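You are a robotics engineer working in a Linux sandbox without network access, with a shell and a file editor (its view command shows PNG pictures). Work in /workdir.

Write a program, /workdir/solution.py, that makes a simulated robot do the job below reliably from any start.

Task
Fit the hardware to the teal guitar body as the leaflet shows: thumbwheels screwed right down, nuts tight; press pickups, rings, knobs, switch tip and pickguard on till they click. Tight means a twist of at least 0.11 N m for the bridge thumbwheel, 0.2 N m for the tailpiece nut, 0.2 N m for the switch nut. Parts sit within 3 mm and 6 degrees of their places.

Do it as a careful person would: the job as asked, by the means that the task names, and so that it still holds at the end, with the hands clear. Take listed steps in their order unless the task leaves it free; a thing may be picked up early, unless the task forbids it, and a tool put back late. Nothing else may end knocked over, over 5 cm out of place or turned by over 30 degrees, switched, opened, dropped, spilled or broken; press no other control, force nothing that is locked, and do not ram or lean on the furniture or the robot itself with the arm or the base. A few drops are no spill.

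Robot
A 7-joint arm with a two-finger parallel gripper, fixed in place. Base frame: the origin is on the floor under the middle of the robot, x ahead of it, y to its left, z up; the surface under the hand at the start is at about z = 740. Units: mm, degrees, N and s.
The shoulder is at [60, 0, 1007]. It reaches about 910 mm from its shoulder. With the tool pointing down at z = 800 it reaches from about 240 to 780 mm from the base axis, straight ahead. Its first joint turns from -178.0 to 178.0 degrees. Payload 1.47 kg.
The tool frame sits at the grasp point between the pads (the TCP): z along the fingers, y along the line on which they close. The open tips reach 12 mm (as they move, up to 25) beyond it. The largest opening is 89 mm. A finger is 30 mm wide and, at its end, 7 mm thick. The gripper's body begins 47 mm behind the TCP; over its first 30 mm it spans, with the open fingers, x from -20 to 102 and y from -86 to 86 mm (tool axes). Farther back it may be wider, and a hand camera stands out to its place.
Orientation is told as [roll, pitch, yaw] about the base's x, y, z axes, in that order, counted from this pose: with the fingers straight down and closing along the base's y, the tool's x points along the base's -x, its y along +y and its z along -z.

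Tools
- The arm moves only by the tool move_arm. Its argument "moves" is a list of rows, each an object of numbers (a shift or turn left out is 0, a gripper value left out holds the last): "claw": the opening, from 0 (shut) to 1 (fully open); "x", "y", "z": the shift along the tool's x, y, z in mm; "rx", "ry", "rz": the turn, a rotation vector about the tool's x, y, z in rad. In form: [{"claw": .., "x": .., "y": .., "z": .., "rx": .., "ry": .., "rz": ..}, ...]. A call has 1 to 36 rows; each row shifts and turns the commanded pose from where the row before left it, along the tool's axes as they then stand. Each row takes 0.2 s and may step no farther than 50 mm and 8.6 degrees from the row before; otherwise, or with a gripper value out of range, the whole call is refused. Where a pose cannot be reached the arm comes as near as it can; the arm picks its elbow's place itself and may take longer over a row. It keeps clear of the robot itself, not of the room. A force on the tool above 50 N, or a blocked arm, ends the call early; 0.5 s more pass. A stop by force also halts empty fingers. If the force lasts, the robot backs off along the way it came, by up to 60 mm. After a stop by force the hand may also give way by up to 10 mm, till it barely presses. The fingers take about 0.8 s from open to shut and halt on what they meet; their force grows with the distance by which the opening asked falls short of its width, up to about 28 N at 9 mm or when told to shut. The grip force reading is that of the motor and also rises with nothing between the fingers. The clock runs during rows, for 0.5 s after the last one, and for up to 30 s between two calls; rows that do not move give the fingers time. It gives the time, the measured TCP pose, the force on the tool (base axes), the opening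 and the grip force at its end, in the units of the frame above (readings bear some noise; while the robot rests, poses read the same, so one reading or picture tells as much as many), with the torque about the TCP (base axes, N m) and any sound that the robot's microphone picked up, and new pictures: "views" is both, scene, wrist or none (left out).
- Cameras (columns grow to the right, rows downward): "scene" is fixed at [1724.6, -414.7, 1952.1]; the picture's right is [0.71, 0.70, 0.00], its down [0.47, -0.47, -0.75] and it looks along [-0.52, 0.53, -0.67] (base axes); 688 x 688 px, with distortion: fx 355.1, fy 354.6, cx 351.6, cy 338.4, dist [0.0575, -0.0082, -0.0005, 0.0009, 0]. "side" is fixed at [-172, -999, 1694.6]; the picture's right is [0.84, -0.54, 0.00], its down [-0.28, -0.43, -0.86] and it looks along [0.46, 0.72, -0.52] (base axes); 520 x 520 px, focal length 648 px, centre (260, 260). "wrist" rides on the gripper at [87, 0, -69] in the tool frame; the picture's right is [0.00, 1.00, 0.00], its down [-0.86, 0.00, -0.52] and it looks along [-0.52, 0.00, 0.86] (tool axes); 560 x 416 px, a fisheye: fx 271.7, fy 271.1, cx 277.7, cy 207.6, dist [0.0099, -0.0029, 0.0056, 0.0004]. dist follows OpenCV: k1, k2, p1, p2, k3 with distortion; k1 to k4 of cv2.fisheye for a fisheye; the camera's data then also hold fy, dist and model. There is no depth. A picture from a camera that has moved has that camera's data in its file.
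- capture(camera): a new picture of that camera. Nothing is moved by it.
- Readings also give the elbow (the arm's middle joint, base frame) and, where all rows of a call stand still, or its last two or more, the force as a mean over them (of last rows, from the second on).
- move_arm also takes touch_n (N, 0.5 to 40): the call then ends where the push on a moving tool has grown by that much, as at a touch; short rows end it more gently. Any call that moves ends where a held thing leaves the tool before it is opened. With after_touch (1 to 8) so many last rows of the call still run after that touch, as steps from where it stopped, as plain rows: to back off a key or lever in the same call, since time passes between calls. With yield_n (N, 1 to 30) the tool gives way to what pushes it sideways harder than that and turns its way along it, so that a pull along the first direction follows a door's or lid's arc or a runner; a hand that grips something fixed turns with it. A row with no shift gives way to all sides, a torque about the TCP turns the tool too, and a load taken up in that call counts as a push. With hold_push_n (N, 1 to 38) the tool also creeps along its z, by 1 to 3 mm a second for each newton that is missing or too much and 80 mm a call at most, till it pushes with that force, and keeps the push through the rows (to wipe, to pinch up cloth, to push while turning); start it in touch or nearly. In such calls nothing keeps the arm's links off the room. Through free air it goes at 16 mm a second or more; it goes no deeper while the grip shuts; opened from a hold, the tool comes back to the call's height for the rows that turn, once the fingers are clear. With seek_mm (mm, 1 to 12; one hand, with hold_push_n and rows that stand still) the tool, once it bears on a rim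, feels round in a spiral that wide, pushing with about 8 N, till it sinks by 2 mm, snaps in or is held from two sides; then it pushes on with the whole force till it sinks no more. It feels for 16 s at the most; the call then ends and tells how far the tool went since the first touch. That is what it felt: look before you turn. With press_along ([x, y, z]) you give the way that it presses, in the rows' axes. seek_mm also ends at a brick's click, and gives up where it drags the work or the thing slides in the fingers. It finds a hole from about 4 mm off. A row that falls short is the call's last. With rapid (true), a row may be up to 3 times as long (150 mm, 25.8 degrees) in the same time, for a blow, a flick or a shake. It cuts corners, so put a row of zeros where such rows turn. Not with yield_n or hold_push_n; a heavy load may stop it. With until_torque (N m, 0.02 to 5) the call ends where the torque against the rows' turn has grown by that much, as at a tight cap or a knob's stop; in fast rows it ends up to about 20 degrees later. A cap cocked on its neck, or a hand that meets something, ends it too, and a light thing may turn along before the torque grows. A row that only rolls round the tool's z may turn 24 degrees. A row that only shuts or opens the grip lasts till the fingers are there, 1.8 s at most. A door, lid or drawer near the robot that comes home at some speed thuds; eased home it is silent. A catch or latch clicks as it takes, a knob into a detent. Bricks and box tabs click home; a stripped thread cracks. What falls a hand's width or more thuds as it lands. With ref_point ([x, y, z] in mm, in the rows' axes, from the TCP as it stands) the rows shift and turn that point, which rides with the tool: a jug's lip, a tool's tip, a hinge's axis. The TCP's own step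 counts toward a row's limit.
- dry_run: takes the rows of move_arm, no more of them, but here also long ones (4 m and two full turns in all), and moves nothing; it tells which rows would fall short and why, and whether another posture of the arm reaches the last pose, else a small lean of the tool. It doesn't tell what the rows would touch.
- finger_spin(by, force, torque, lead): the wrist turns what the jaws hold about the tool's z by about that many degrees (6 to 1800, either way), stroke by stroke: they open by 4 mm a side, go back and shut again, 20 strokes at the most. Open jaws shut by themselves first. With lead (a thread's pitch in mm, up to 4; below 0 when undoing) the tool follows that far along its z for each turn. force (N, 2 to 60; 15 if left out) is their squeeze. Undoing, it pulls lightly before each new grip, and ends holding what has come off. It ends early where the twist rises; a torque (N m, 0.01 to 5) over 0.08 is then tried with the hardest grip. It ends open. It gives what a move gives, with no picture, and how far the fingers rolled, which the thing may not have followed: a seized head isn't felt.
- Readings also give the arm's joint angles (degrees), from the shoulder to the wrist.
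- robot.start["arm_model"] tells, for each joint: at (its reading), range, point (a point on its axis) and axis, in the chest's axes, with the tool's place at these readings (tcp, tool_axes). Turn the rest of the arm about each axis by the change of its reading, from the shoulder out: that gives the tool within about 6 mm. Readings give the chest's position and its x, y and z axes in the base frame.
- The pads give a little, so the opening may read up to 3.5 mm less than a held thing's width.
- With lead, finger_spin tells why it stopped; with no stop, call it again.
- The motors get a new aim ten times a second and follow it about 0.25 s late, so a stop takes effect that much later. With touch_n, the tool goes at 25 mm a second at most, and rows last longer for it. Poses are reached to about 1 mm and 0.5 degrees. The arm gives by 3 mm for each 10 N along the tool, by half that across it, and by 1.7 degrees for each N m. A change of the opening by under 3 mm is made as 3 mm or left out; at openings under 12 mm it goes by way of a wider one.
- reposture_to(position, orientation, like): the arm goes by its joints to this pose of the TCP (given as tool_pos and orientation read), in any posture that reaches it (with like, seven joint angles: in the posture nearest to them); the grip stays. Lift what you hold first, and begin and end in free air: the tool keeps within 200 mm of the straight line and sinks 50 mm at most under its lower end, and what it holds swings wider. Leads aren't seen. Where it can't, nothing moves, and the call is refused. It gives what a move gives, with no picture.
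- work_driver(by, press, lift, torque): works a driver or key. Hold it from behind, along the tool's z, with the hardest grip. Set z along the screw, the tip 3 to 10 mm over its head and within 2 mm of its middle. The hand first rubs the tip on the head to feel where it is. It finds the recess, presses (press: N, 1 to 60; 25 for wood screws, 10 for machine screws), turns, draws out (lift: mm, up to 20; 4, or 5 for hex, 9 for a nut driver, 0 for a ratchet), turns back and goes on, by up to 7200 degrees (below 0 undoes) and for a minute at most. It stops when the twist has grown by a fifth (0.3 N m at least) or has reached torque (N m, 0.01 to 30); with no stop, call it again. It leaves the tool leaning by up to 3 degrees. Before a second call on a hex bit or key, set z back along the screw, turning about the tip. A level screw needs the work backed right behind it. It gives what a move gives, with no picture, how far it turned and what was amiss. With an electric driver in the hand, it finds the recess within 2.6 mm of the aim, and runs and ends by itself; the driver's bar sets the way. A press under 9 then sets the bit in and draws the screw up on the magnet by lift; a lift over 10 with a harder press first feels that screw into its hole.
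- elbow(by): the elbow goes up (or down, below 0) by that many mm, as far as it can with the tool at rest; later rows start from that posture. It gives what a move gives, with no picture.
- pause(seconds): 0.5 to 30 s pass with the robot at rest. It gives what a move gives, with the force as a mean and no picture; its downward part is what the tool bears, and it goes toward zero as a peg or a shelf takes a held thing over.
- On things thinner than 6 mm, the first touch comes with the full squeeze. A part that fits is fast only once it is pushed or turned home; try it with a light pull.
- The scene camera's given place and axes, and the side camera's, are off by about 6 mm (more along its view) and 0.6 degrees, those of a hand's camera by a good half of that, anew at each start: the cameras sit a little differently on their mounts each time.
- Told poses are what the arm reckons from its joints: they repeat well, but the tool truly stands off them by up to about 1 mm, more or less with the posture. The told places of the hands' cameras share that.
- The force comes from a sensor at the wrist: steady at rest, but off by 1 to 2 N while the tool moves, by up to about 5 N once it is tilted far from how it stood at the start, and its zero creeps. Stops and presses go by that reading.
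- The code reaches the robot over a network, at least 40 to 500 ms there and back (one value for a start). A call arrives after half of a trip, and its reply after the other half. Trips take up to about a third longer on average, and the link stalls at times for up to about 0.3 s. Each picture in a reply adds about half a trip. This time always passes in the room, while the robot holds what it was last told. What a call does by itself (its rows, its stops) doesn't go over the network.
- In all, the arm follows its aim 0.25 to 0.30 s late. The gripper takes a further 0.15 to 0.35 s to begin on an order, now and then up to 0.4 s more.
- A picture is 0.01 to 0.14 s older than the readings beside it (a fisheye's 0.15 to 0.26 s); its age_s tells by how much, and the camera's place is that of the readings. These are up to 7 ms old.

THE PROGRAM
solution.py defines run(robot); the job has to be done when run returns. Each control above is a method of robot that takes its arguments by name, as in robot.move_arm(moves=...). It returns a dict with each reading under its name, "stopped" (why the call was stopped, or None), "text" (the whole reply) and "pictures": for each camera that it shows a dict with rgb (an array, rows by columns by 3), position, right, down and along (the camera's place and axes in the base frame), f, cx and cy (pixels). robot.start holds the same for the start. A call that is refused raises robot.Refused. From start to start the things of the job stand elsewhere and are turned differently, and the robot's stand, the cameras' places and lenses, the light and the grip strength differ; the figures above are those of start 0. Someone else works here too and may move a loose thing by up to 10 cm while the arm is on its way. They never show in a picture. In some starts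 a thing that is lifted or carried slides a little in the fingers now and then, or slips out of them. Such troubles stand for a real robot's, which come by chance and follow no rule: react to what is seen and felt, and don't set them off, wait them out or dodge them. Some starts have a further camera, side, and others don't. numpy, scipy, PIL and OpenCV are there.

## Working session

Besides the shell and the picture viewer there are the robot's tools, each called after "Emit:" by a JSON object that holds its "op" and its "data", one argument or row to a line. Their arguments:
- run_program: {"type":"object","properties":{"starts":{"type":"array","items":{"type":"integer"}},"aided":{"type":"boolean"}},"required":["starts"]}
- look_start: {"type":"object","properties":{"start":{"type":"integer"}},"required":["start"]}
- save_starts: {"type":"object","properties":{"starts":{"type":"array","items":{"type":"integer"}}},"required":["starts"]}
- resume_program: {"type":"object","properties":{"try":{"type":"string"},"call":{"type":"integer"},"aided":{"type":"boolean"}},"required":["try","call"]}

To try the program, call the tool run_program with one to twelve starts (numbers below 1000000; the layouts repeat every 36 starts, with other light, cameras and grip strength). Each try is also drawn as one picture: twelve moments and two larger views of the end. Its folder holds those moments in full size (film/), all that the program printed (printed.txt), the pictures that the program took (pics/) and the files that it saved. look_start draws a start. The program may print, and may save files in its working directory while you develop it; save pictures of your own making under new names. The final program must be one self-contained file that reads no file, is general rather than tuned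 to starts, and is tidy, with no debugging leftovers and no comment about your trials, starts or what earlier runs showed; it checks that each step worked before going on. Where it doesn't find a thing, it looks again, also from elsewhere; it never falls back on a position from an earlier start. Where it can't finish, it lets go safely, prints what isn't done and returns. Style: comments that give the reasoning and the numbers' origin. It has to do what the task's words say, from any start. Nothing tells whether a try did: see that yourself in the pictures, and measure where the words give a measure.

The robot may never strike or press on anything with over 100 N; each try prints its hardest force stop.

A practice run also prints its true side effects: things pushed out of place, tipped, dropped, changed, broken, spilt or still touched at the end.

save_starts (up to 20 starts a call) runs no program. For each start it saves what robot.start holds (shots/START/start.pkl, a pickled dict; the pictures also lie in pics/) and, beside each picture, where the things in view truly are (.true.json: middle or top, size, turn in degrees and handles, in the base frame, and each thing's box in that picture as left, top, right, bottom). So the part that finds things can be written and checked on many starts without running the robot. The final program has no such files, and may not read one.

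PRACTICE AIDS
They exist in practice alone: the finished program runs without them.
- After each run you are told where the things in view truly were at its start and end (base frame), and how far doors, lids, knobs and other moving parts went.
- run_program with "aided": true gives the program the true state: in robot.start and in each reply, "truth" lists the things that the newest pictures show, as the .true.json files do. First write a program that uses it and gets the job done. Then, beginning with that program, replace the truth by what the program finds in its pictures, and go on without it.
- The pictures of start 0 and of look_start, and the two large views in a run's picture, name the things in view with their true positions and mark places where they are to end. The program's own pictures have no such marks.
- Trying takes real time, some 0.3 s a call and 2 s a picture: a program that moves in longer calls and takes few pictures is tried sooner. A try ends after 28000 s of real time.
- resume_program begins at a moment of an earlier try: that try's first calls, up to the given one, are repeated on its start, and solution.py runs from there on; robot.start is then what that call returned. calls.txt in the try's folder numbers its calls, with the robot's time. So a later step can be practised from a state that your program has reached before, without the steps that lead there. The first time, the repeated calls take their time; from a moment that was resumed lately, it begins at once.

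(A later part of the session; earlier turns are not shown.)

```bash
cd /workdir; ls; wc -l dev/*.py; cat solution.py; ls runs | tail -30
```

```text
dev
old
pics
runs
shots
solution.py
start0
v
   35 dev/cam.py
   75 dev/core0.py
   68 dev/dbg.py
   72 dev/exp2.py
   40 dev/harness.py
   82 dev/lab.py
   28 dev/mock.py
   74 dev/p1_geom.py
   96 dev/p2_shape.py
  206 dev/p3_pic.py
   53 dev/p4_parts.py
  240 dev/p5_arm.py
   87 dev/p6_grasp.py
  213 dev/p7_find.py
  175 dev/p8_scene.py
  310 dev/p9_job.py
 1854 total
import sys; sys.path.insert(0,'/workdir/dev')
from harness import *
SUB={0:[11,12,16],1:[2,4],5:[3,7,9],7:[13,14,15,17],3:[11,17,12],9:[3,8,10,16]}
def run(robot):
    tap,log=begin(robot); job=Job(tap); S=start_number(); t0=time.time()
    try:
        job.scene.find_body(); job.scene.survey(collections.Counter(s.kind for s in STEPS)); save(job,tap)
        note('real',time.time()-t0,'cpu',time.process_time(),'MB',resource.getrusage(0).ru_maxrss//1024)
        for k in SUB[S%36]:
            note('=====',STEPS[k].kind)
            try: job.fit_part(STEPS[k])
            except Trouble as e:
                note('TROUBLE',e)
                if job.arm.held: job.release(4)
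                job.withdraw()
            note('truth',[(t['centre'],t['yaw'],t['tilt']) for t in tap.truth or [] if STEPS[k].kind.split()[-1] in t['name'] and t['centre'][2]>775]); save(job,tap)
    except Exception: traceback.print_exc(file=log)
    note('real',time.time()-t0,'cpu',time.process_time())
014_start103
014_start123
014_start37
014_start41
014_start43
014_start46
014_start56
014_start65
014_start69
014_start74
014_start85
014_start99
015_start360
015_start361
015_start362
015_start363
015_start364
015_start365
015_start366
015_start367
015_start368
015_start369
015_start370
015_start371
016_start396
016_start397
016_start399
016_start401
016_start403
016_start405
```

```bash
cd /workdir; cat dev/p1_geom.py dev/p5_arm.py
```

```text
import collections
import functools
import itertools

import numpy as np
import cv2
from scipy import ndimage
from scipy.linalg import block_diag
from scipy.spatial import ConvexHull
from scipy.spatial.transform import Rotation

X, Y, Z = np.eye(3)


NOTES = []  # dev


def note(*things):  # dev
    for hook in NOTES:  # dev
        hook(*things)  # dev


def turn(axis, degrees):
    """Rotation matrix about a unit axis."""
    return cv2.Rodrigues(np.radians(degrees) * np.asarray(axis, float))[0]


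def rotvec(R):
    return Rotation.from_matrix(R).as_rotvec()


def pose(p=(0, 0, 0), R=np.eye(3)):
    T = np.eye(4)
    T[:3, :3], T[:3, 3] = R, p
    return T


def inv(T):
    return pose(-T[:3, :3].T @ T[:3, 3], T[:3, :3].T)


def apply(T, points):
    return np.asarray(points, float) @ T[:3, :3].T + T[:3, 3]


def shifted(T, by):
    """The pose moved by a vector of the base frame."""
    return pose(T[:3, 3] + by, T[:3, :3])


def unit(v):
    return v / np.maximum(np.linalg.norm(v, axis=-1, keepdims=True), 1e-9)


def angle(a, b):
    return float(np.degrees(np.arccos(np.clip(unit(a) @ unit(b), -1, 1))))


def align(a, b):
    """The smallest rotation that takes direction a to direction b."""
    axis = np.cross(a, b)
    if np.linalg.norm(axis) < 1e-6:
        axis = np.cross(a, X if abs(a[0]) < 0.7 else Y)
    return turn(unit(axis), angle(a, b))


def nudged(T, step):
    """The pose shifted by step[:3] and turned about its own origin by step[3:] (rad)."""
    return pose(T[:3, 3] + step[:3], cv2.Rodrigues(np.array(step[3:6], float))[0] @ T[:3, :3])


def gap(A, B):
    """Distance (mm) and angle (degrees) between two poses."""
    return np.linalg.norm(A[:3, 3] - B[:3, 3]), np.degrees(np.linalg.norm(rotvec(A[:3, :3].T @ B[:3, :3])))
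from p4_parts import *

DOWN = np.diag([-1.0, 1.0, -1.0])   # the tool's axes at orientation (0, 0, 0)
WIDEST = 89.0
HAND = np.r_[rect(122, 172, -47, (41, 0)), rect(170, 172, -80, (40, 0)), rect(110, 110, -260)]
CRUISE = 835.0


class Trouble(Exception):
    """A step that did not work."""


class Lost(Trouble):
    """A thing is not found, though it was looked for from several places."""


class Slip(Trouble):
    """The held part has left the fingers."""


def tool_axes(yaw, tilt=0.0):
    """Fingers down, turned by yaw; a tilt above 0 raises the camera's side."""
    return turn(Z, yaw) @ DOWN @ turn(Y, tilt)


class Arm:
    def __init__(self, robot):
        self.robot, self.last, self.eye = robot, robot.start, Eye()
        model, chest = robot.start["arm_model"], np.array(robot.start["chest position"])
        self.points, self.axes = np.array(model["point"]) + chest, unit(np.array(model["axis"], float))
        self.rest, self.limits = np.array(model["at"]), np.array(model["range"])
        self.rest_pose = pose(model["tcp"] + chest, Rotation.from_matrix(np.array(model["tool_axes"]).T).as_matrix())
        self.offsets = []
        self.load = np.zeros((0, 3))   # corners of the held part, in the tool frame
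        self.tall = np.zeros((0, 3))   # points on things that reach above the cruising height
        self.held = 0.0                # width of the held part
        self.clicked = False

    def forward(self, q):
        R, t, points, axes = np.eye(3), np.zeros(3), [], []
        for point, axis, change in zip(self.points, self.axes, q - self.rest):
            points.append(R @ point + t), axes.append(R @ axis)
            step = turn(axis, change)
            t, R = t + R @ (point - step @ point), R @ step
        return pose(t, R) @ self.rest_pose, np.array(points), np.array(axes)

    def posture(self, T, seed=None):
        """Elbow-up joint angles for a tool pose, or None."""
        wrist = T[:3, 3] - 247 * T[:3, 2] - self.points[1]
        if np.linalg.norm(wrist) > 790:
            return None
        if seed is None:
            q = np.array([np.degrees(np.arctan2(wrist[1], wrist[0])), 20, 0, 90, 0, 70, 0.0])
            now = self.forward(q)[0]
            now = align(now[:3, 2], T[:3, 2]) @ now[:3, :3]
            q[6] = np.degrees(np.arctan2(T[:3, 0] @ now[:, 1], T[:3, 0] @ now[:, 0]))
        else:
            q = seed.copy()
        share = np.array([1, 1, 0.3, 1, 1, 1, 1])
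        for _ in range(40):
            now, points, axes = self.forward(q)
            error = np.r_[T[:3, 3] - now[:3, 3], 300 * cv2.Rodrigues(T[:3, :3] @ now[:3, :3].T)[0][:, 0]]
            if np.linalg.norm(error) < 0.2:
                if seed is None:
                    q[6] = (q[6] + 180) % 360 - 180
                return q if np.all((q > self.limits[:, 0] + 3) & (q < self.limits[:, 1] - 3)) else None
            J = np.r_[np.cross(axes, now[:3, 3] - points).T, 300 * axes.T] * share
            step = np.degrees(share * (J.T @ np.linalg.solve(J @ J.T + 100 * np.eye(6), error)))
            q = q + step * min(1, 15 / np.abs(step).max())
            q[3] = max(q[3], 12)
        return None

    @property
    def told(self):
        R = Rotation.from_euler("xyz", self.last["orientation"], degrees=True).as_matrix()
        return pose(self.last["tool_pos"], R @ DOWN)

    @property
    def T(self):
        """The tool's pose, in the frame that the camera's readings use."""
        return nudged(self.told, np.mean(self.offsets, 0)) if self.offsets else self.told

    @property
    def q(self):
        return np.array(self.last["joint angles"])

    @property
    def width(self):
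        return self.last["grip_width"]

    @property
    def force(self):
        return np.array(self.last.get("mean force", self.last["force"]))

    def call(self, name, **arguments):
        self.last = getattr(self.robot, name)(**arguments)
        self.clicked |= any(line.startswith("heard") and ("snap" in line or "click" in line) for line in self.last["text"].splitlines())
        if self.held and (self.width < self.held / 2 or "left the tool" in str(self.last["stopped"])):
            self.let_go()
            raise Slip("the part slipped out of the fingers")
        return self.last

    def let_go(self):
        self.held, self.load = 0.0, np.zeros((0, 3))

    def look(self):
        pic = Picture(self.robot.capture(camera="wrist")["pictures"]["wrist"], self.width, self.eye)
        told = self.told
        self.offsets.append(np.r_[pic.tool[:3, 3] - told[:3, 3], rotvec(pic.tool[:3, :3] @ told[:3, :3].T)])
        return pic

    def rows(self, start, end, step):
        spin, shift = rotvec(start[:3, :3].T @ end[:3, :3]), end[:3, 3] - start[:3, 3]
        count = int(max(1, np.ceil(np.linalg.norm(shift) / step), np.ceil(np.degrees(np.linalg.norm(spin)) / 8)))
        return [dict(zip(("x", "y", "z", "rx", "ry", "rz"),
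                         map(float, np.r_[shift @ start[:3, :3] @ cv2.Rodrigues(spin * k / count)[0], spin] / count)))
                for k in range(count)]

    def move(self, *targets, step=40.0, still=2, **options):
        """Straight lines through the targets; returns why the call was stopped, or None."""
        rows, start = [], self.T
        for target in targets:
            rows += self.rows(start, target, step)
            start = target
        rows += [{}] * still
        for first in range(0, len(rows), 36):
            if self.call("move_arm", moves=rows[first:first + 36], **options)["stopped"]:
                break
        return self.last["stopped"]

    def shift(self, by, **options):
        return self.move(shifted(self.T, by), **options)

    def settle(self, T):
        """Corrects the last millimetre: the readings are steadier than the moves."""
        for _ in range(3):
            if np.all(np.less(gap(T, self.T), (0.25, 0.3))):
                break
            self.move(T)

    def feel(self, T, step=5.0, force=3.0):
        """Goes to T unless something is in the way, and returns the distance that is left.

        The force wanders by 1 to 2 N on the move, so a stop counts only if it comes again at the same place.
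        """
        for _ in range(4):
            before = self.T
            if not self.move(T, step=step, touch_n=force) or gap(before, self.T)[0] < 0.8:
                break
        return gap(T, self.T)[0]

    def grip(self, width):
        self.call("move_arm", moves=[{"claw": float(np.clip(width / WIDEST, 0, 1))}, {}, {}, {}])

    def lowest(self, T):
        """Height of the lowest corner of the hand and of what it holds."""
        tips = rect(30, self.width + 14, finger_reach(self.width))
        return apply(T, np.r_[tips, HAND, self.load])[:, 2].min()

    def raised(self, T, floor):
        """A reachable pose over T with all of the hand above the floor; far out it lies nearer to the base."""
        rise = floor - self.lowest(T)
        if rise <= 0:
            return T
        inward = -unit((T[:3, 3] - self.points[0]) * (1, 1, 0))
        for back in range(0, 161, 20):
            high = shifted(T, rise * Z + back * inward)
            if self.posture(high) is not None:
                return high
        raise Trouble("a pose is out of reach")

    def clear(self, T):
        """Whether the hand, in any roll, keeps off the tall things."""
        x, y, z = apply(inv(T), self.tall).T
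        return not np.any((z < 30) & (np.hypot(x, y) < np.where(z < -35, 135, 60)))

    def swing(self, T, direct=False):
        """Goes to T by the joints, rising first by as much as that path sags."""
        floor = CRUISE
        for _ in range(4):
            start, end = self.raised(self.T, floor), self.raised(T, floor)
            first, last = self.posture(start, self.q), self.posture(end)
            if last is None:
                raise Trouble("a pose is out of reach")
            path = [self.forward(q)[0] for q in np.linspace(self.q if first is None else first, last, 12)]
            sag = CRUISE - min(map(self.lowest, path))
            if sag < 4:
                break
            floor += sag + 2
        if not direct and gap(start, end)[0] > 100 and not all(map(self.clear, path)):
            return False
        if gap(start, self.T)[0] > 4:
            self.move(start, still=0)
        told = nudged(end, -np.mean(self.offsets, 0)) if self.offsets else end
        angles = Rotation.from_matrix(told[:3, :3] @ DOWN).as_euler("xyz", degrees=True)
        try:
            self.call("reposture_to", position=told[:3, 3].tolist(), orientation=angles.tolist(), like=last.tolist())
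        except self.robot.Refused:
            return False
        return True

    def azimuth(self, point):
        return np.degrees(np.arctan2(point[1], point[0] - self.points[0, 0]))

    def travel(self, T):
        """Up, across by the joints, and down to T; if need be by way of a pose nearer to the base."""
        if not self.swing(T):
            azimuth = self.azimuth((self.T[:3, 3] + T[:3, 3]) / 2)
            self.swing(pose(self.points[0] + turn(Z, azimuth) @ (420, 0, -70), tool_axes(azimuth + 180)), True)
            if not self.swing(T, True):
                raise Trouble("the arm finds no way to a pose")
        if self.lowest(T) > CRUISE - 15:
            if gap(T, self.T)[0] > 3:
                self.move(T)
        else:
            self.move(self.raised(T, CRUISE - 5), still=0)
            if self.feel(T, force=4) > 3:
                raise Trouble("the hand met something on its way down")

    def roll(self, degrees):
        count = int(abs(degrees) // 23) + 1
        self.call("move_arm", moves=[{"rz": float(np.radians(degrees) / count)}] * count + [{}] * 2)

    def orbit(self, point, back=95.0, rolls=(-120, 0, 120)):
        """Pictures of a point from all round: only the wrist rolls, which carries the camera in a circle."""
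        azimuth = self.azimuth(point)
        rolls = sorted(rolls, reverse=bool(self.q[6] > 0))
        for lean in range(0, 61, 8):
            R = tool_axes(azimuth + 180, lean)
            T = pose(point - back * R[:, 2], R)
            T = T @ pose(-max(0, CRUISE - 10 - self.lowest(T)) / -R[2, 2] * Z)
            q = self.posture(T)
            if q is not None and q[3] > 30 and self.clear(T):
                break
        self.travel(T @ pose(R=turn(Z, rolls[0])))
        pics = []
        for change in np.diff(rolls, prepend=rolls[0]):
            self.roll(change)
            pics.append(self.look())
        return pics
```

```bash
cd /workdir; cat dev/p9_job.py
```

```text
from p8_scene import *

# A place on the body. z: height of the part's underside when it is home; on: that height once it is on its post or
# in its cavity, before any screwing or pressing; entry: the highest that it can catch on the way down.
Seat = collections.namedtuple("Seat", "kind at yaws z on entry how")
ANY, BOTH = range(0, 360, 30), (0, 180)
STEPS = ([Seat("thumbwheel", at, ANY, 3, 6.3, 22, "screw") for at in POSTS]
         + [Seat("tailpiece", (0, 123), BOTH, 2.5, 2.5, 22, "lay"), Seat("bridge", (0, 73), BOTH, 11, 11, 22, "lay")]
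         + [Seat("tailpiece nut", at, ANY, 9.5, 17, 22, "screw") for at in STUDS]
         + [Seat(kind + " pickup", (0, y), BOTH, -11.9, -10.6, 0, "press")
            for kind, (y, _) in zip(("bridge", "middle", "neck"), CAVITIES)]
         + [Seat("ring", (0, y), BOTH, 0, 2, 15.3, "press") for y, _ in CAVITIES[::2]]
         + [Seat("control plate", (-94, 49), (90,), 0, 0, 26, "lay"), Seat("switch nut", SWITCH, ANY, 3, 9, 26, "screw")]
         + [Seat("knob", at, ANY, 5.7, 8, 17.5, "press") for at in POTS]
         + [Seat("switch tip", SWITCH, ANY, 20, 22, 26, "press"), Seat("pickguard", (-79, -93), (90,), 8, 9.4, 21, "press")])
# The twist asked for (N m), and the height of the fingertips while they turn: clear of the body, plate or tailpiece.
SCREWS = {"thumbwheel": (0.11, 3.0), "tailpiece nut": (0.2, 19.8), "switch nut": (0.2, 4.8)}


def seat_pose(seat, z, yaw=None):
    return pose((*seat.at, z), turn(Z, seat.yaws[0] if yaw is None else yaw))


class Job:
    def __init__(self, robot):
        self.arm = Arm(robot)
        self.scene = Scene(self.arm)
        self.kind = self.grasp = self.H = None   # the part in hand, the grasp, and the part's pose in the tool frame
        self.looks = 0

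    def reachable(self, T):
        """Whether the arm gets to a tool pose, and back from it, well inside its joints' ranges."""
        q = None
        for near in (T, T @ pose(-25 * Z), shifted(T, 30 * Z)):
            q = self.arm.posture(near, q)
            if q is None or abs(q[6]) > 165 or abs(q[4]) > 120 or not 15 < q[3] < 168:
                return False
        return True

    def plan(self, part, targets, leans, least_bite=2.8):
        """The best grasp that suits both the part as it lies and one of the targets, which are (pose, extra cost)."""
        P, best, most = part.T, None, 30.0
        here, there = self.scene.obstacles(middle(part), part), self.scene.obstacles(targets[0][0][:3, 3], part)
        options = [(min(g.slant(P, D) + extra for D, extra in targets), g) for g in grasps(part.kind, P, leans)]
        for least, g in sorted(options, key=lambda option: option[0]):
            if least + 0.4 >= most:
                break
            # The fingers open by 8 mm more than the part's width, or by 4 where room is short.
            wide, narrow = g.room(P, here, 8), g.room(P, here, 4)
            (_, bite, _), (_, tight_bite, _) = g.best(wide, 8), g.best(narrow, 4)
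            room, play = (wide, 8) if bite > min(tight_bite - 0.5, 5) else (narrow, 4)
            h, bite, cost = g.best(room, play)
            if bite < least_bite or least + cost >= most or not self.reachable(P @ h.G @ pose((0, 0, -8))):
                continue
            for D, extra in targets:
                if g.slant(P, D) + extra + cost < most:
                    h, bite, both = g.best(np.minimum(room, g.room(D, there, 4)), play)
                    total = g.slant(P, D) + extra + both
                    if bite >= least_bite and total < most and self.reachable(D @ h.G) and self.reachable(P @ h.G):
                        best, most = (h, D), total - 0.02
        if best:
            note("plan", part.kind, most, best[0].holds()[0], best[0].play, P @ best[0].G, best[1] @ best[0].G)
        return best

    def locate(self, kind):
        """A loose part of this kind, seen from close by; looks over the bench again when it isn't where it was."""
        scene = self.scene
        for attempt in range(4):
            for part in [p for p in scene.loose if p.kind == kind]:
                scene.loose = [p for p in scene.loose if p is not part]
                found = scene.close_look(part)
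                if found:
                    scene.loose.insert(0, found)
                    return found
            if attempt < 3:
                wanted = collections.Counter(s.kind for s in STEPS) - collections.Counter(kind for kind, _ in scene.fitted)
                scene.survey(wanted, self.looks)
                self.looks += 1
        raise Lost(f"no loose {kind} is found")

    def pick(self, part, grasp):
        arm, kind, T = self.arm, part.kind, part.T @ grasp.G
        arm.travel(T @ pose(-25 * Z))
        pic = arm.look()
        still = judge([pic], kind, fit([pic], SHAPES[kind], part.T, (4, 3, 2, 2), (1, 1, 0.5, 2, 2, 2)))
        note("still", inv(part.T) @ still.T, still.quality, still.hue)
        if still.quality * still.hue < 0.35 * part.quality * part.hue:
            raise Trouble(f"the {kind} is no longer where it was")
        arm.grip(grasp.width + grasp.play)
        arm.settle(T @ pose(-25 * Z))
        short = arm.feel(T)
        if grasp.holds()[0] < 4.5 and short < 1.5 and kind not in STILTS:
            # A shallow hold needs the last millimetre: the tips go down till they touch.
            arm.feel(shifted(T, -2 * Z), step=1, force=2)
            arm.shift(0.3 * Z)
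        grasp = Grasp(inv(part.T) @ arm.T, grasp.width, grasp.faces, play=grasp.play)
        if short > 1.5 and grasp.holds()[0] < 0.8:
            arm.move(T @ pose(-25 * Z))
            raise Trouble(f"the fingers don't get round the {kind}")
        arm.grip(0)
        note("gripped", short, arm.width, grasp.holds()[0])
        if not -3.5 < arm.width - grasp.width < 2.5:
            arm.grip(grasp.width + grasp.play)
            arm.move(T @ pose(-25 * Z))
            raise Trouble(f"the fingers didn't close on the {kind}'s sides")
        self.scene.loose = [p for p in self.scene.loose if p is not part]
        self.kind, self.grasp, arm.held, arm.clicked = kind, grasp, arm.width, False
        # The pads draw the part into their middle and square to their faces.
        H = inv(grasp.G)
        self.take_up(shifted(H, -apply(H, grasp.faces.mean((0, 1)))[1] * Y))
        arm.shift(25 * Z, step=10)

    def take_up(self, H):
        self.H, self.arm.load = H, apply(H, SHAPES[self.kind].points)

    def check_hand(self, pic):
        """Fits the held part; it can slide and turn only in the plane of the pads. Returns whether it has slid."""
        shape, T, axes = SHAPES[self.kind], pic.tool @ self.H, pic.tool[:3, :3]
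        found = fit([pic], shape, T, (4, 3, 2, 2), (1, 0.4, 0.4, 0.3, 0.5, 0.7), axes)
        tries = [fit([pic], shape, shifted(T, axes @ shift), (8, 6, 4, 3, 2, 2), (4, 0.4, 4, 0.3, 8, 0.7), axes)
                 for shift in ((0, 0, 0), (0, 0, 4), (4, 0, 0), (-4, 0, 0))]
        slid = max(tries, key=lambda f: f.quality)
        note("hand", inv(T) @ found.T, found.quality, inv(T) @ slid.T, slid.quality)
        moved = slid.quality > 1.2 * found.quality + 0.03
        found = slid if moved else found
        if found.quality < 0.2:
            raise Trouble(f"the {self.kind} isn't seen in the fingers")
        self.take_up(inv(pic.tool) @ found.T)
        return moved

    def release(self, play):
        self.arm.let_go()
        self.arm.grip(self.grasp.width + play)

    def withdraw(self):
        self.arm.move(self.arm.T @ pose(-25 * Z), step=10)

    def set_down(self, D):
        """Stands the held part on the bench at D."""
        arm = self.arm
        arm.travel(shifted(D @ inv(self.H), 15 * Z))
        self.check_hand(arm.look())
        arm.feel(shifted(D @ inv(self.H), -4 * Z), step=2, force=2)
        self.scene.loose.insert(0, Part(self.kind, arm.T @ self.H, 1, 1, 1))
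        self.release(10)
        self.withdraw()

    def regrasp(self, part):
        """Stands a part that leans, lies or can't be held well upright on the bare bench, or gets it one step nearer to that."""
        spot, shape = self.scene.clearing(), SHAPES[part.kind]
        up = part.T[:3, :3].T @ Z
        tilt, across = angle(up, Z), unit(np.cross(Z, up))
        # Each choice lists the part's directions that may point up, with their costs. A part that is let go
        # within 12 degrees of upright settles by itself.
        choices = [[(Z, 0)] + [(turn(across, 12) @ Z, 1.5)] * (tilt > 45)]
        if tilt > 45 and part.kind in ROUND:
            choices.append([(unit(up * (1, 1, 0)), 0)])
        elif tilt > 45:
            if part.kind in ("bridge", "tailpiece"):
                choices.append([(X, 0), (-X, 0)])
            choices.append([(Y, 0), (-Y, 0)])
        # Merely moving the part is no gain if it lies in the open already.
        moves_only = [any(top @ up > 0.97 for top, _ in choice) and tilt > 45 and np.linalg.norm(middle(part) - spot) < 70 for choice in choices]
        for least_bite, (choice, idle) in itertools.product((2.8, 1.8, 0.8), zip(choices, moves_only)):
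            turns = [(turn(Z, yaw) @ align(top, Z), extra) for top, extra in choice for yaw in ANY]
            targets = [(pose(spot - (R @ shape.middle) * (1, 1, 0) - (shape.points @ R[2]).min() * Z, R), extra) for R, extra in turns]
            plan = not (idle and least_bite > 1) and self.plan(part, targets, range(-180, 180, 5), least_bite)
            if plan:
                self.pick(part, plan[0])
                return self.set_down(plan[1])
        raise Trouble(f"the {part.kind} can't be taken as it lies")

    def fetch(self, seat):
        """Takes the part for a seat, held so that it can go on; returns the pose on the body to bring it to."""
        for _ in range(6):
            part, B = self.locate(seat.kind), self.scene.B
            shape = SHAPES[seat.kind]
            level = flat(part.T, shape.middle)
            # A fit tells heights to about 2 mm, so a lesser slope is taken for none.
            if np.abs(apply(level, shape.points) - apply(part.T, shape.points))[:, 2].max() < 2.2:
                part = self.scene.loose[0] = part._replace(T=level)
                drops = (0, 2, 4, 6, 8) if seat.kind == "control plate" else (0,)
                z = seat.z if seat.how == "press" else seat.on
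                targets = [(B @ seat_pose(seat, z + drop, yaw), drop / 4) for yaw in seat.yaws for drop in drops]
                plan = self.plan(part, targets, range(-55, 56, 5) if seat.kind in STILTS else (0,))
                if plan:
                    self.pick(part, plan[0])
                    return inv(B) @ plan[1]
            self.regrasp(part)
        raise Trouble(f"the {seat.kind} doesn't come to stand upright")

    def height(self):
        """Height of the held part's underside over the body."""
        return (inv(self.scene.B) @ self.arm.T @ self.H)[2, 3]

    def put_on(self, seat, D):
        """Lowers the held part onto its post or into its cavity, to the pose D on the body."""
        arm, scene = self.arm, self.scene
        goal = max(D[2, 3], seat.on)

        def tool_at(z):
            return scene.B @ shifted(D, (z - D[2, 3]) * Z) @ inv(self.H)

        arm.travel(tool_at(seat.entry + 8))
        for attempt in range(3):
            pic = arm.look()
            self.check_hand(pic)
            if not scene.follow_body([pic], [(SHAPES[seat.kind], pic.tool @ self.H)]):
                scene.find_body()
                arm.travel(tool_at(seat.entry + 8))
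                continue
            arm.move(tool_at(seat.entry + 3), step=5)
            arm.settle(tool_at(seat.entry + 3))
            lowest = goal - (2 if D[2, 3] <= seat.on else 0)
            arm.feel(tool_at(lowest), step=2)
            note("touch", inv(scene.B) @ arm.T @ self.H, arm.force)
            if self.height() > goal + 2.5:
                down = arm.T[:3, :3].T @ -Z
                arm.call("move_arm", moves=[{}] * 3, hold_push_n=6, seek_mm=3, press_along=down.tolist())
                note("seek", inv(scene.B) @ arm.T @ self.H, arm.force)
            if self.height() < goal + 2.5:
                return
            arm.move(tool_at(seat.entry + 8), step=5)
        raise Trouble(f"the {seat.kind} doesn't go on")

    def screw(self, seat):
        arm, (needed, tips) = self.arm, SCREWS[seat.kind]
        D = inv(self.scene.B) @ (arm.T if arm.held else pose(self.scene.B[:3, 3], tool_axes(180 + arm.azimuth(self.scene.B[:3, 3]))))
        width = HOLDS[seat.kind][0][1]
        T = self.scene.B @ pose((*seat.at, tips + finger_reach(width)), D[:3, :3])
        if arm.held:
            T[:2, 3] = arm.T[:2, 3]
            self.release(8)
        else:
            arm.travel(shifted(T, 25 * Z))
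            arm.grip(width + 8)
        arm.feel(T, step=2)
        arm.settle(T)
        for call in range(5):
            torque = needed + (0.07 if call < 3 else 0.025)
            reply = arm.call("finger_spin", by=1800, force=15, torque=torque, lead=0.1)
            if "twist" in str(reply["stopped"]):
                break
        self.withdraw()
        if "twist" not in str(reply["stopped"]):
            raise Trouble(f"the {seat.kind} doesn't get tight")

    def push(self, most):
        """Presses straight down, harder step by step, till a click; then unloads.

        The arm gives by about 0.5 mm a newton and bends outward as it does, so each step also takes back the side force.
        """
        arm, start, rest = self.arm, self.arm.T, self.arm.force
        given = np.zeros(3)
        for _ in range(40):
            load = arm.force - rest
            if arm.clicked or load[2] > most or given[2] < -35:
                break
            step = np.r_[np.clip(0.15 * load[:2], -0.6, 0.6), -np.clip((most + 0.7 - load[2]) / 2.2, 0.4, 2)]
            given += step
            if arm.call("move_arm", moves=[dict(zip("xyz", (step @ arm.T[:3, :3]).tolist())), {}, {}])["stopped"]:
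                given[:] = 0
                break
            note("push", arm.T[:3, 3] - start[:3, 3], arm.force - rest)
        back = (start[:3, 3] - arm.T[:3, 3]) * (0, 0, -1) - given
        arm.call("move_arm", moves=[dict(zip("xyz", (back @ arm.T[:3, :3] / 4).tolist()))] * 4 + [{}] * 2)

    def press(self, seat):
        arm, B = self.arm, self.scene.B
        if arm.held:
            if seat.kind in ("ring", "knob", "switch tip"):
                self.push(22)
            self.release(4)
            self.withdraw()
        top = SHAPES[seat.kind].points[:, 2].max()
        for spot in [(0, -28.5), (0, -28.5)] if seat.kind == "ring" else [(0, 0)]:
            if arm.clicked:
                return
            T = B @ pose((*np.add(seat.at, spot), seat.on + top + finger_reach(0)), tool_axes(180))
            arm.travel(shifted(T, 25 * Z))
            arm.grip(0)
            arm.feel(shifted(T, -4 * Z), step=2, force=2)
            self.push(47)
            self.withdraw()
        if not arm.clicked:
            raise Trouble(f"the {seat.kind} doesn't click")

    def inspect(self, seat):
        """What is seen at a seat: the part, its pose on the body, or None."""
        scene, shape = self.scene, SHAPES[seat.kind]
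        self.arm.grip(WIDEST)
        pics = self.arm.orbit(apply(scene.B, (*seat.at, seat.z + shape.middle[2])))
        if not scene.follow_body(pics, [(shape, scene.B @ seat_pose(seat, seat.z))]):
            scene.find_body()
        levels = np.unique(np.r_[np.arange(seat.z, seat.entry + 1, 3), seat.on, seat.entry])
        fits = [fit(pics, shape, scene.B @ seat_pose(seat, z), (4, 3, 2, 2), (3, 3, 3, 5, 5, 5), others=scene.assembly()) for z in levels]
        part = max((judge(pics, seat.kind, found) for found in fits), key=lambda p: p.merit)
        note("inspect", seat.kind, inv(scene.B @ seat_pose(seat, seat.z)) @ part.T, part.quality, part.hue)
        return part if part.quality > 0.3 and part.hue > 0.3 else None

    def fit_part(self, seat):
        arm = self.arm
        self.put_on(seat, self.fetch(seat))
        if seat.how == "lay":
            self.release(4)
            self.withdraw()
        else:
            getattr(self, seat.how)(seat)
        self.inspect(seat)
        self.scene.fitted.append((seat.kind, seat_pose(seat, seat.z)))
```

```bash
cd /workdir; cat dev/p2_shape.py dev/p3_pic.py dev/p4_parts.py
```

```text
from p1_geom import *


def ring_of(radius, z, at=(0, 0), n=32):
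    a = np.arange(n) * 2 * np.pi / n
    return np.c_[at[0] + radius * np.cos(a), at[1] + radius * np.sin(a), np.full(n, z)]


def rect(w, l, z, at=(0, 0), cut=0.0):
    """Corners of a w by l rectangle at height z; `cut` chamfers them."""
    a, b = w / 2, l / 2
    half = [(a, cut - b), (a, b - cut), (a - cut, b), (cut - a, b)] if cut else [(a, -b), (a, b)]
    xy = np.r_[half, -np.array(half)] + at
    return np.c_[xy, np.full(len(xy), z)]


def block(w, l, z0, z1, at=(0, 0), cut=0.0):
    return np.r_[rect(w, l, z0, at, cut), rect(w, l, z1, at, cut)]


def rod(diameter, z0, z1, at=(0, 0)):
    return np.r_[ring_of(diameter / 2, z0, at), ring_of(diameter / 2, z1, at)]


class Solid:
    """A convex piece, kept as its corners, face planes and edges."""

    def __init__(self, corners):
        hull = ConvexHull(corners)
        self.corners = corners[hull.vertices]
        self.planes = np.unique(hull.equations.round(5), axis=0)
        self.middle = (corners.min(0) + corners.max(0)) / 2
        self.radius = np.linalg.norm(corners - self.middle, axis=1).max()
        self.edges = []
        normals = hull.equations[:, :3]
        for i, (face, neighbours) in enumerate(zip(hull.simplices, hull.neighbors)):
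            for k, j in enumerate(neighbours):
                if j > i and normals[i] @ normals[j] < 0.9999:
                    a, b = corners[np.delete(face, k)]
                    self.edges.append((a, b, normals[i], normals[j]))

    def depth(self, points):
        """How far points lie inside (below 0: about that far outside)."""
        return -(points @ self.planes[:, :3].T + self.planes[:, 3]).max(-1)

    def hides(self, points, eye, margin=-0.15):
        """Whether the piece, grown by `margin`, lies between the points and the eye."""
        rays = eye - points
        t = np.clip(((self.middle - points) * rays).sum(1) / (rays * rays).sum(1), 0, 1)
        near = np.linalg.norm(points + t[:, None] * rays - self.middle, axis=1) < self.radius + 2 * abs(margin)
        height = points[near] @ self.planes[:, :3].T + self.planes[:, 3] - margin
        rate = rays[near] @ self.planes[:, :3].T
        cross = -height / np.where(np.abs(rate) < 1e-9, 1e-9, rate)
        enter = np.where(rate < -1e-9, cross, 0).max(1)
        leave = np.where(rate < -1e-9, 1, cross).min(1)
        near[near] = np.maximum(enter, 0) < np.minimum(leave, 1)
        return near


class Shape:
    """A rigid thing: convex pieces, and outlines drawn on its faces (holes, dots, rims)."""

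    def __init__(self, pieces=(), marks=(), step=2.0):
        self.solids = [Solid(np.asarray(p, float)) for p in pieces]
        edges = [e + (e[2] @ e[3] < 0.85,) for s in self.solids for e in s.edges]
        for line, normal in marks:
            edges += [(a, b, normal, normal, True) for a, b in zip(line, np.roll(line, -1, 0))]
        rows = []
        for a, b, n1, n2, sharp in edges:
            length = np.linalg.norm(b - a)
            count = max(1, round(length / step))
            for k in range(count):
                rows.append(np.r_[a + (b - a) * (k + 0.5) / count, (b - a) / count, n1, n2, sharp])
        rows = np.array(rows)
        self.points, self.spans, self.side1, self.side2 = np.split(rows[:, :12], 4, axis=1)
        self.sharp = rows[:, 12] > 0
        low, high = self.points.min(0), self.points.max(0)
        self.middle = (low + high) / 2
        inside = np.random.default_rng(0).uniform(low, high, (1000, 3))
        self.core = inside[np.max([s.depth(inside) for s in self.solids], 0) > 0.8][:60]

    def hides(self, points, eye, margin=-0.15):
        hidden = np.zeros(len(points), bool)
        for solid in self.solids:
            hidden |= solid.hides(points, eye, margin)
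        return hidden

    def facing(self, eye):
        """Indices of the edge samples that face the eye: creases, marks and the silhouette."""
        rays = unit(eye - self.points)
        f1, f2 = (rays * self.side1).sum(1), (rays * self.side2).sum(1)
        return np.flatnonzero(np.where(self.sharp, np.maximum(f1, f2) > 0.1, f1 * f2 < 0))

    def seen_from(self, eye):
        index = self.facing(eye)
        return index[~self.hides(self.points[index], eye)]
from p2_shape import *

# The wrist camera on the tool, as the robot tells it: 31.14 degrees in from the tool's z.
MOUNT = pose((86.66, 0, -69.38), turn(Y, -31.14) @ np.c_[Y, -X, Z])


def finger_reach(width):
    """How far the tips lie beyond the TCP: they swing on 55 mm links, from 12 (open) to 25 mm."""
    return np.sqrt(55 ** 2 - (width / 2 - 8.5) ** 2) - 29.85


@functools.lru_cache(None)
def finger_shape(width):
    """Both fingers in the tool frame: a 30 by 7 mm plate, a rib behind it, and the links above."""
    tip, pieces = finger_reach(width), []
    for side in (1, -1):
        inner = side * width / 2
        pieces += [block(30, 7, tip - 40, tip, (0, inner + side * 3.5)),
                   block(20, 13, tip - 40, tip - 16, (0, inner + side * 6.5)),
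                   np.r_[rect(34, 20, tip - 36, (0, inner + side * 16)), rect(40, 66, -60, (0, side * 47))]]
    return Shape(pieces, step=1000)


class Eye:
    """Where the wrist camera truly sits on the tool."""

    def __init__(self):
        self.mount = MOUNT.copy()
        self.wood = np.zeros(3)


def ramp(value, none, full):
    return np.clip((value - none) / (full - none), 0, 1)


def log_colour(rgb):
    """Redness, blueness and brightness as logarithms, so that a cast or an exposure only shifts them."""
    r, g, b = np.moveaxis(np.log(rgb + np.float32(4)), -1, 0)
    return np.stack([r - g, b - g, g], -1)


def share(colour, tint):
    """How well a tint, counted from the bench's wood, goes with a colour (0 to 1)."""
    red, blue, light = np.moveaxis(tint, -1, 0)
    shade = np.minimum(light, 0)
    warm, cool = red + 0.08 * shade, blue - 0.15 * shade
    if colour == "plain":
        return ramp(cool, 0.12, 0.22) * ramp(red, 0.08 - 0.08 * shade, -0.04 - 0.08 * shade) * ramp(red, -0.7, -0.5)
    if colour == "pale":
        return share("plain", tint) * ramp(light, -2.0, -1.5)
    if colour == "cream":
        return ramp(cool, 0.03, 0.1) * ramp(cool, 0.36, 0.28) * ramp(warm, 0.04, -0.02) * ramp(light, -2.0, -1.5) * ramp(red, -0.7, -0.5)
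    if colour == "gold":
        return ramp(blue - 0.22 * shade + 2 * np.minimum(red, 0), -0.2, -0.35) * ramp(warm, 0.32, 0.22) * ramp(red, -0.5, -0.4)
    if colour == "orange":
        return ramp(cool, -0.2, -0.4) * ramp(warm, 0.15, 0.25)
    if colour == "teal":
        return ramp(red, -0.5, -0.8)
    if colour == "felt":
        return ramp(warm, 0.02, 0.1) * ramp(warm, 0.7, 0.6) * ramp(cool, 0.12, 0.22)
    if colour == "wood":
        return ramp(np.abs(blue - 0.22 * shade), 0.2 - 0.06 * shade, 0.12 - 0.06 * shade) * ramp(np.abs(red + 0.11 * shade), 0.13, 0.08)
    return np.minimum(sum(share(c, tint) for c in colour.split()), 1)


class Picture:
    def __init__(self, data, width, eye):
        told = pose(data["position"], Rotation.from_matrix(np.c_[data["right"], data["down"], data["along"]]).as_matrix())
        self.tool = told @ inv(MOUNT)
        self.eye, self.width, self.rgb = eye, width, data["rgb"]
        self.focal = np.array([data["f"], data["fy"]])
        self.centre = np.array([data["cx"], data["cy"]])
        self.dist = data["dist"]

    def soft(self):
        """The picture with its grain evened out: the root makes the noise alike in dark and bright parts."""
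        return cv2.GaussianBlur(np.sqrt(self.rgb.astype(np.float32) + 6), (0, 0), 0.6)

    def tint(self):
        """Log colour against the bench's wood; the wood in this very picture sets the exposure."""
        tint = log_colour(self.soft ** 2 - 6) - self.eye.wood
        few = tint[::4, ::4].reshape(-1, 3)
        wood = few[(np.abs(few[:, 0]) < 0.06) & (np.abs(few[:, 1]) < 0.09) & (few[:, 2] > -1), 2]
        return (tint - (0, 0, np.percentile(wood, 70) if len(wood) > 200 else 0)).astype(np.float32)

    def grain(self):
        """Edge direction at each pixel as a complex number of twice the angle; it averages to 0 on clutter."""
        g = cv2.Sobel(self.soft, -1, 1, 0, scale=1 / 8) + 1j * cv2.Sobel(self.soft, -1, 0, 1, scale=1 / 8)
        field = (g * g).sum(2) / ((np.abs(g) ** 2).sum(2) + 0.45 ** 2)
        return ndimage.gaussian_filter(field.astype(np.complex64), 1.0)

    @property
    def camera(self):
        return self.tool @ self.eye.mount

    def project(self, points):
        q = apply(inv(self.camera), points)
        r = np.maximum(np.hypot(q[..., 0], q[..., 1]), 1e-9)
        t = np.arctan2(r, q[..., 2])
        k, t2 = self.dist, t * t
        bent = t * (1 + t2 * (k[0] + t2 * (k[1] + t2 * (k[2] + t2 * k[3]))))
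        return self.centre + self.focal * q[..., :2] * (bent / r)[..., None]

    def rays(self, pixels):
        xy = (np.asarray(pixels, float) - self.centre) / self.focal
        bent = np.maximum(np.hypot(xy[..., 0], xy[..., 1]), 1e-9)
        t, k = bent, self.dist
        for _ in range(6):
            t2 = t * t
            t = bent / (1 + t2 * (k[0] + t2 * (k[1] + t2 * (k[2] + t2 * k[3]))))
        return np.concatenate([xy * (np.sin(t) / bent)[..., None], np.cos(t)[..., None]], -1) @ self.camera[:3, :3].T

    def sample(self, image, pixels):
        flat = pixels.reshape(-1, 2).astype(np.float32)
        count = len(flat)
        flat = np.resize(flat, (count // 1024 + 1, 1024, 2))
        out = cv2.remap(image, flat, None, cv2.INTER_LINEAR, borderMode=cv2.BORDER_REPLICATE)
        return out.reshape((-1,) + image.shape[2:])[:count].reshape(pixels.shape[:-1] + image.shape[2:])

    def clear(self, points, pixels):
        """Whether points lie in the frame and are not behind the hand."""
        u, v = pixels[..., 0], pixels[..., 1]
        ok = (u > 6) & (u < 553) & (v > 6) & (v < 360) & (np.hypot(u - 278, v - 208) < 285)
        ok[ok] = ~finger_shape(round(self.width)).hides(apply(inv(self.tool), points[ok]), self.eye.mount[:3, 3], 0.6)
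        return ok


Fit = collections.namedtuple("Fit", "T quality evidence")


def edge_terms(pic, shape, T, reach, others=()):
    """Looks for each visible model edge along its normal, up to `reach` px away."""
    eye = pic.camera[:3, 3]
    index = shape.seen_from(apply(inv(T), eye))
    points, spans = apply(T, shape.points[index]), shape.spans[index] @ T[:3, :3].T
    pixels = pic.project(points)
    keep = pic.clear(points, pixels)
    for other, where in others:
        keep[keep] = ~other.hides(apply(inv(where), points[keep]), apply(inv(where), eye))
    points, spans, pixels, index = points[keep], spans[keep], pixels[keep], index[keep]
    if len(points) == 0:
        return None
    slope = (pic.project(points[:, None] + 0.1 * np.eye(3)) - pixels[:, None]) / 0.1
    along = np.einsum("ni,nij->nj", spans, slope)
    length = np.linalg.norm(along, axis=1)
    normal = unit(along)[:, ::-1] * (1, -1)
    offsets = np.arange(-reach - 1.5, reach + 1.51, 0.5)
    smear = unit(along) * np.clip(length, 2, 6)[:, None]
    grid = (pixels[:, None, None] + offsets[None, :, None, None] * normal[:, None, None]
            + np.array([-0.4, 0, 0.4])[None, None, :, None] * smear[:, None, None])
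    profile = pic.sample(pic.soft, grid).mean(2)
    step = profile[:, 3:] - profile[:, :-3]
    strength = np.linalg.norm(step, axis=2) / 1.5
    offsets = offsets[:-3] + 0.75
    mid = strength[:, 1:-1]
    peak = (mid >= strength[:, :-2]) & (mid > strength[:, 2:])
    merit = peak * mid / (mid + 1.0) * np.exp(-0.5 * (offsets[1:-1] / (0.7 * reach)) ** 2)
    best = merit.argmax(1) + 1
    rows = np.arange(len(best))
    a, b, c = (strength[rows, best + k] for k in (-1, 0, 1))
    miss = offsets[best] + 0.25 * np.clip((a - c) / np.minimum(a - 2 * b + c, -1e-6), -2, 2)
    found = (merit.max(1) > 0) * b * b / (b * b + 0.35 ** 2)
    return dict(points=points, pull=np.einsum("nij,nj->ni", slope, normal), miss=miss, found=found,
                size=np.minimum(length, 5) / 3, pixels=pixels, normal=normal, index=index)


def stiffness(sigma, axes=np.eye(3)):
    """Inverse covariance of a pose that is known to sigma: mm along, and degrees about, three axes."""
    both = block_diag(axes, axes)
    return both / np.r_[sigma[:3], np.radians(sigma[3:])] ** 2 @ both.T


def fit(pics, shape, T, reaches, sigma, axes=np.eye(3), others=(), eye=None):
    """Gauss-Newton fit of a pose to the edges in the pictures."""
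    prior, hold = T, stiffness(sigma, axes)
    if eye:
        hold = block_diag(hold, stiffness((4, 4, 4, 0.5, 0.5, 0.5)))
    for reach in reaches:
        rows, miss, weight, size = [], [], [], []
        for pic in pics:
            e = edge_terms(pic, shape, T, reach, others)
            if e is None:
                continue
            row = np.c_[e["pull"], np.cross(e["points"] - T[:3, 3], e["pull"])]
            if eye:
                R = pic.tool[:3, :3]
                row = np.c_[row, -e["pull"] @ R, -np.cross(e["points"] - pic.camera[:3, 3], e["pull"]) @ R]
            rows.append(row), miss.append(e["miss"]), weight.append(e["found"]), size.append(e["size"])
        if not rows:
            return Fit(T, 0.0, 0.0)
        J, miss, weight, size = (np.concatenate(a) for a in (rows, miss, weight, size))
        back = np.r_[prior[:3, 3] - T[:3, 3], rotvec(prior[:3, :3] @ T[:3, :3].T)]
        if eye:
            back = np.r_[back, MOUNT[:3, 3] - eye.mount[:3, 3], rotvec(MOUNT[:3, :3] @ eye.mount[:3, :3].T)]
        step = np.zeros(J.shape[1])
        for scale in (0.6, 0.45, 0.3, 0.3):
            w = weight * size / (1 + ((miss - J @ step) / (scale * reach)) ** 2) ** 2
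            step = np.linalg.solve((J.T * w) @ J + hold, (J.T * w) @ miss + hold @ back)
        T = nudged(T, step[:6])
        if eye:
            eye.mount = nudged(eye.mount, step[6:])
    quality = (weight * size * np.exp(-0.5 * ((miss - J @ step) / 0.8) ** 2)).sum() / size.sum()
    return Fit(T, quality, (quality - 0.25) * size.sum())
from p3_pic import *


def disc(diameter, z, at=(0, 0), facing=1):
    """A round mark (a hole, dot or cap) on a face that looks up (1) or down (-1)."""
    return ring_of(diameter / 2, z, at, 16), facing * Z


def bores(diameter, top, places=((0, 0),), bottom=0):
    return [disc(diameter, z, at, facing) for at in places for z, facing in ((top, 1), (bottom, -1))]


def pickup(width, bevel, rows, dot):
    body = np.r_[rect(64, width - 6, 0), block(70, width, 3, 24, cut=3), rect(70 - 2 * bevel, width - 2 * bevel, 27.2, cut=3 - bevel)]
    return Shape([body], [disc(dot, 27.6, (x, y)) for x in range(-25, 26, 10) for y in rows])


POSTS = [(-37, 73), (37, 73)]
STUDS = [(-41, 123), (41, 123)]
POTS = [(-94, 117), (-94, 77), (-94, 37)]
SWITCH = (-94, -15)
SOCKETS = [(-79, -69), (-79, -117)]
CAVITIES = [(25, 39), (-32, 19), (-89, 39)]
GUARD = np.array([(-44.5, 16), (-29, 22.5), (35, 18.5), (41, 10), (41, -16.5), (36, -21), (-35.5, -20.5), (-44, 9)])

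BODY = Shape(
    [rod(d, 0, h, at) for at in POSTS for d, h in ((5, 22), (10.5, 3))]
    + [rod(d, 0, h, at) for at in STUDS for d, h in ((6, 22), (14, 2.5))]
    + [rod(d, 0, h, at) for at in POTS for d, h in ((5.7, 17.5), (8.4, 5))]
    + [rod(d, 0, h, SWITCH) for d, h in ((9, 11), (6.5, 15), (4, 26))]
    + [rod(12.7, 0, 8.3, at) for at in SOCKETS],
    [(rect(71, w, 0, (0, y)), Z) for y, w in CAVITIES] + [disc(8.5, 8.3, at) for at in SOCKETS]
    + [disc(4, -11.5, (x, y)) for x in (-16, 16) for y in (-146, -181)])

SHAPES = {
    "thumbwheel": Shape([rod(22, 0, 8)], bores(4.7, 8)),
    "tailpiece nut": Shape([rod(14, 0, 4.5), rod(25, 4.5, 13.1)], bores(5.8, 13.1)),
    "switch nut": Shape([rod(25.9, 0, 8.8)], bores(10.5, 8.8)),
    "knob": Shape([np.r_[rod(21.9, 0, 15.2), ring_of(7.3, 18.6)]], [disc(7, 0, facing=-1)]),
    "switch tip": Shape([np.r_[rod(12, 0, 16), ring_of(3.5, 20)]], [disc(6, 0, facing=-1)]),
    "tailpiece": Shape([block(104, 20, 0, 7), np.r_[block(52, 20, 7, 13), rect(45.3, 13.2, 16.3)]],
                       bores(8, 7, [(-41, 0), (41, 0)])),
    "bridge": Shape([block(88, 14.1, 0, 11)] + [block(7.8, 5.9, 11, 13, (x, 0)) for x in range(-25, 26, 10)],
                    bores(6, 11, [(-37, 0), (37, 0)])),
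    "bridge pickup": pickup(38, 1.4, (-9, 9), 4.9),
    "middle pickup": pickup(18.2, 3, (0,), 4.4),
    "neck pickup": pickup(38, 3, (-9, 9), 5.5),
    "ring": Shape([block(82.3, 5.6, 1, 8.5, (0, y)) for y in (-22.4, 22.4)]
                  + [block(5.6, 50.4, 1, 8.5, (x, 0)) for x in (-38.35, 38.35)]),
    "control plate": Shape([block(172, 32, 0, 3)], bores(10.4, 3, [(x, 0) for x in (68, 28, -12, -64)])),
    "pickguard": Shape([np.array([(x, y, z) for x, y in GUARD for z in (0, 3)])],
                       [disc(4.5, 3, (x, 0)) for x in (-24, 24)]),
}
```

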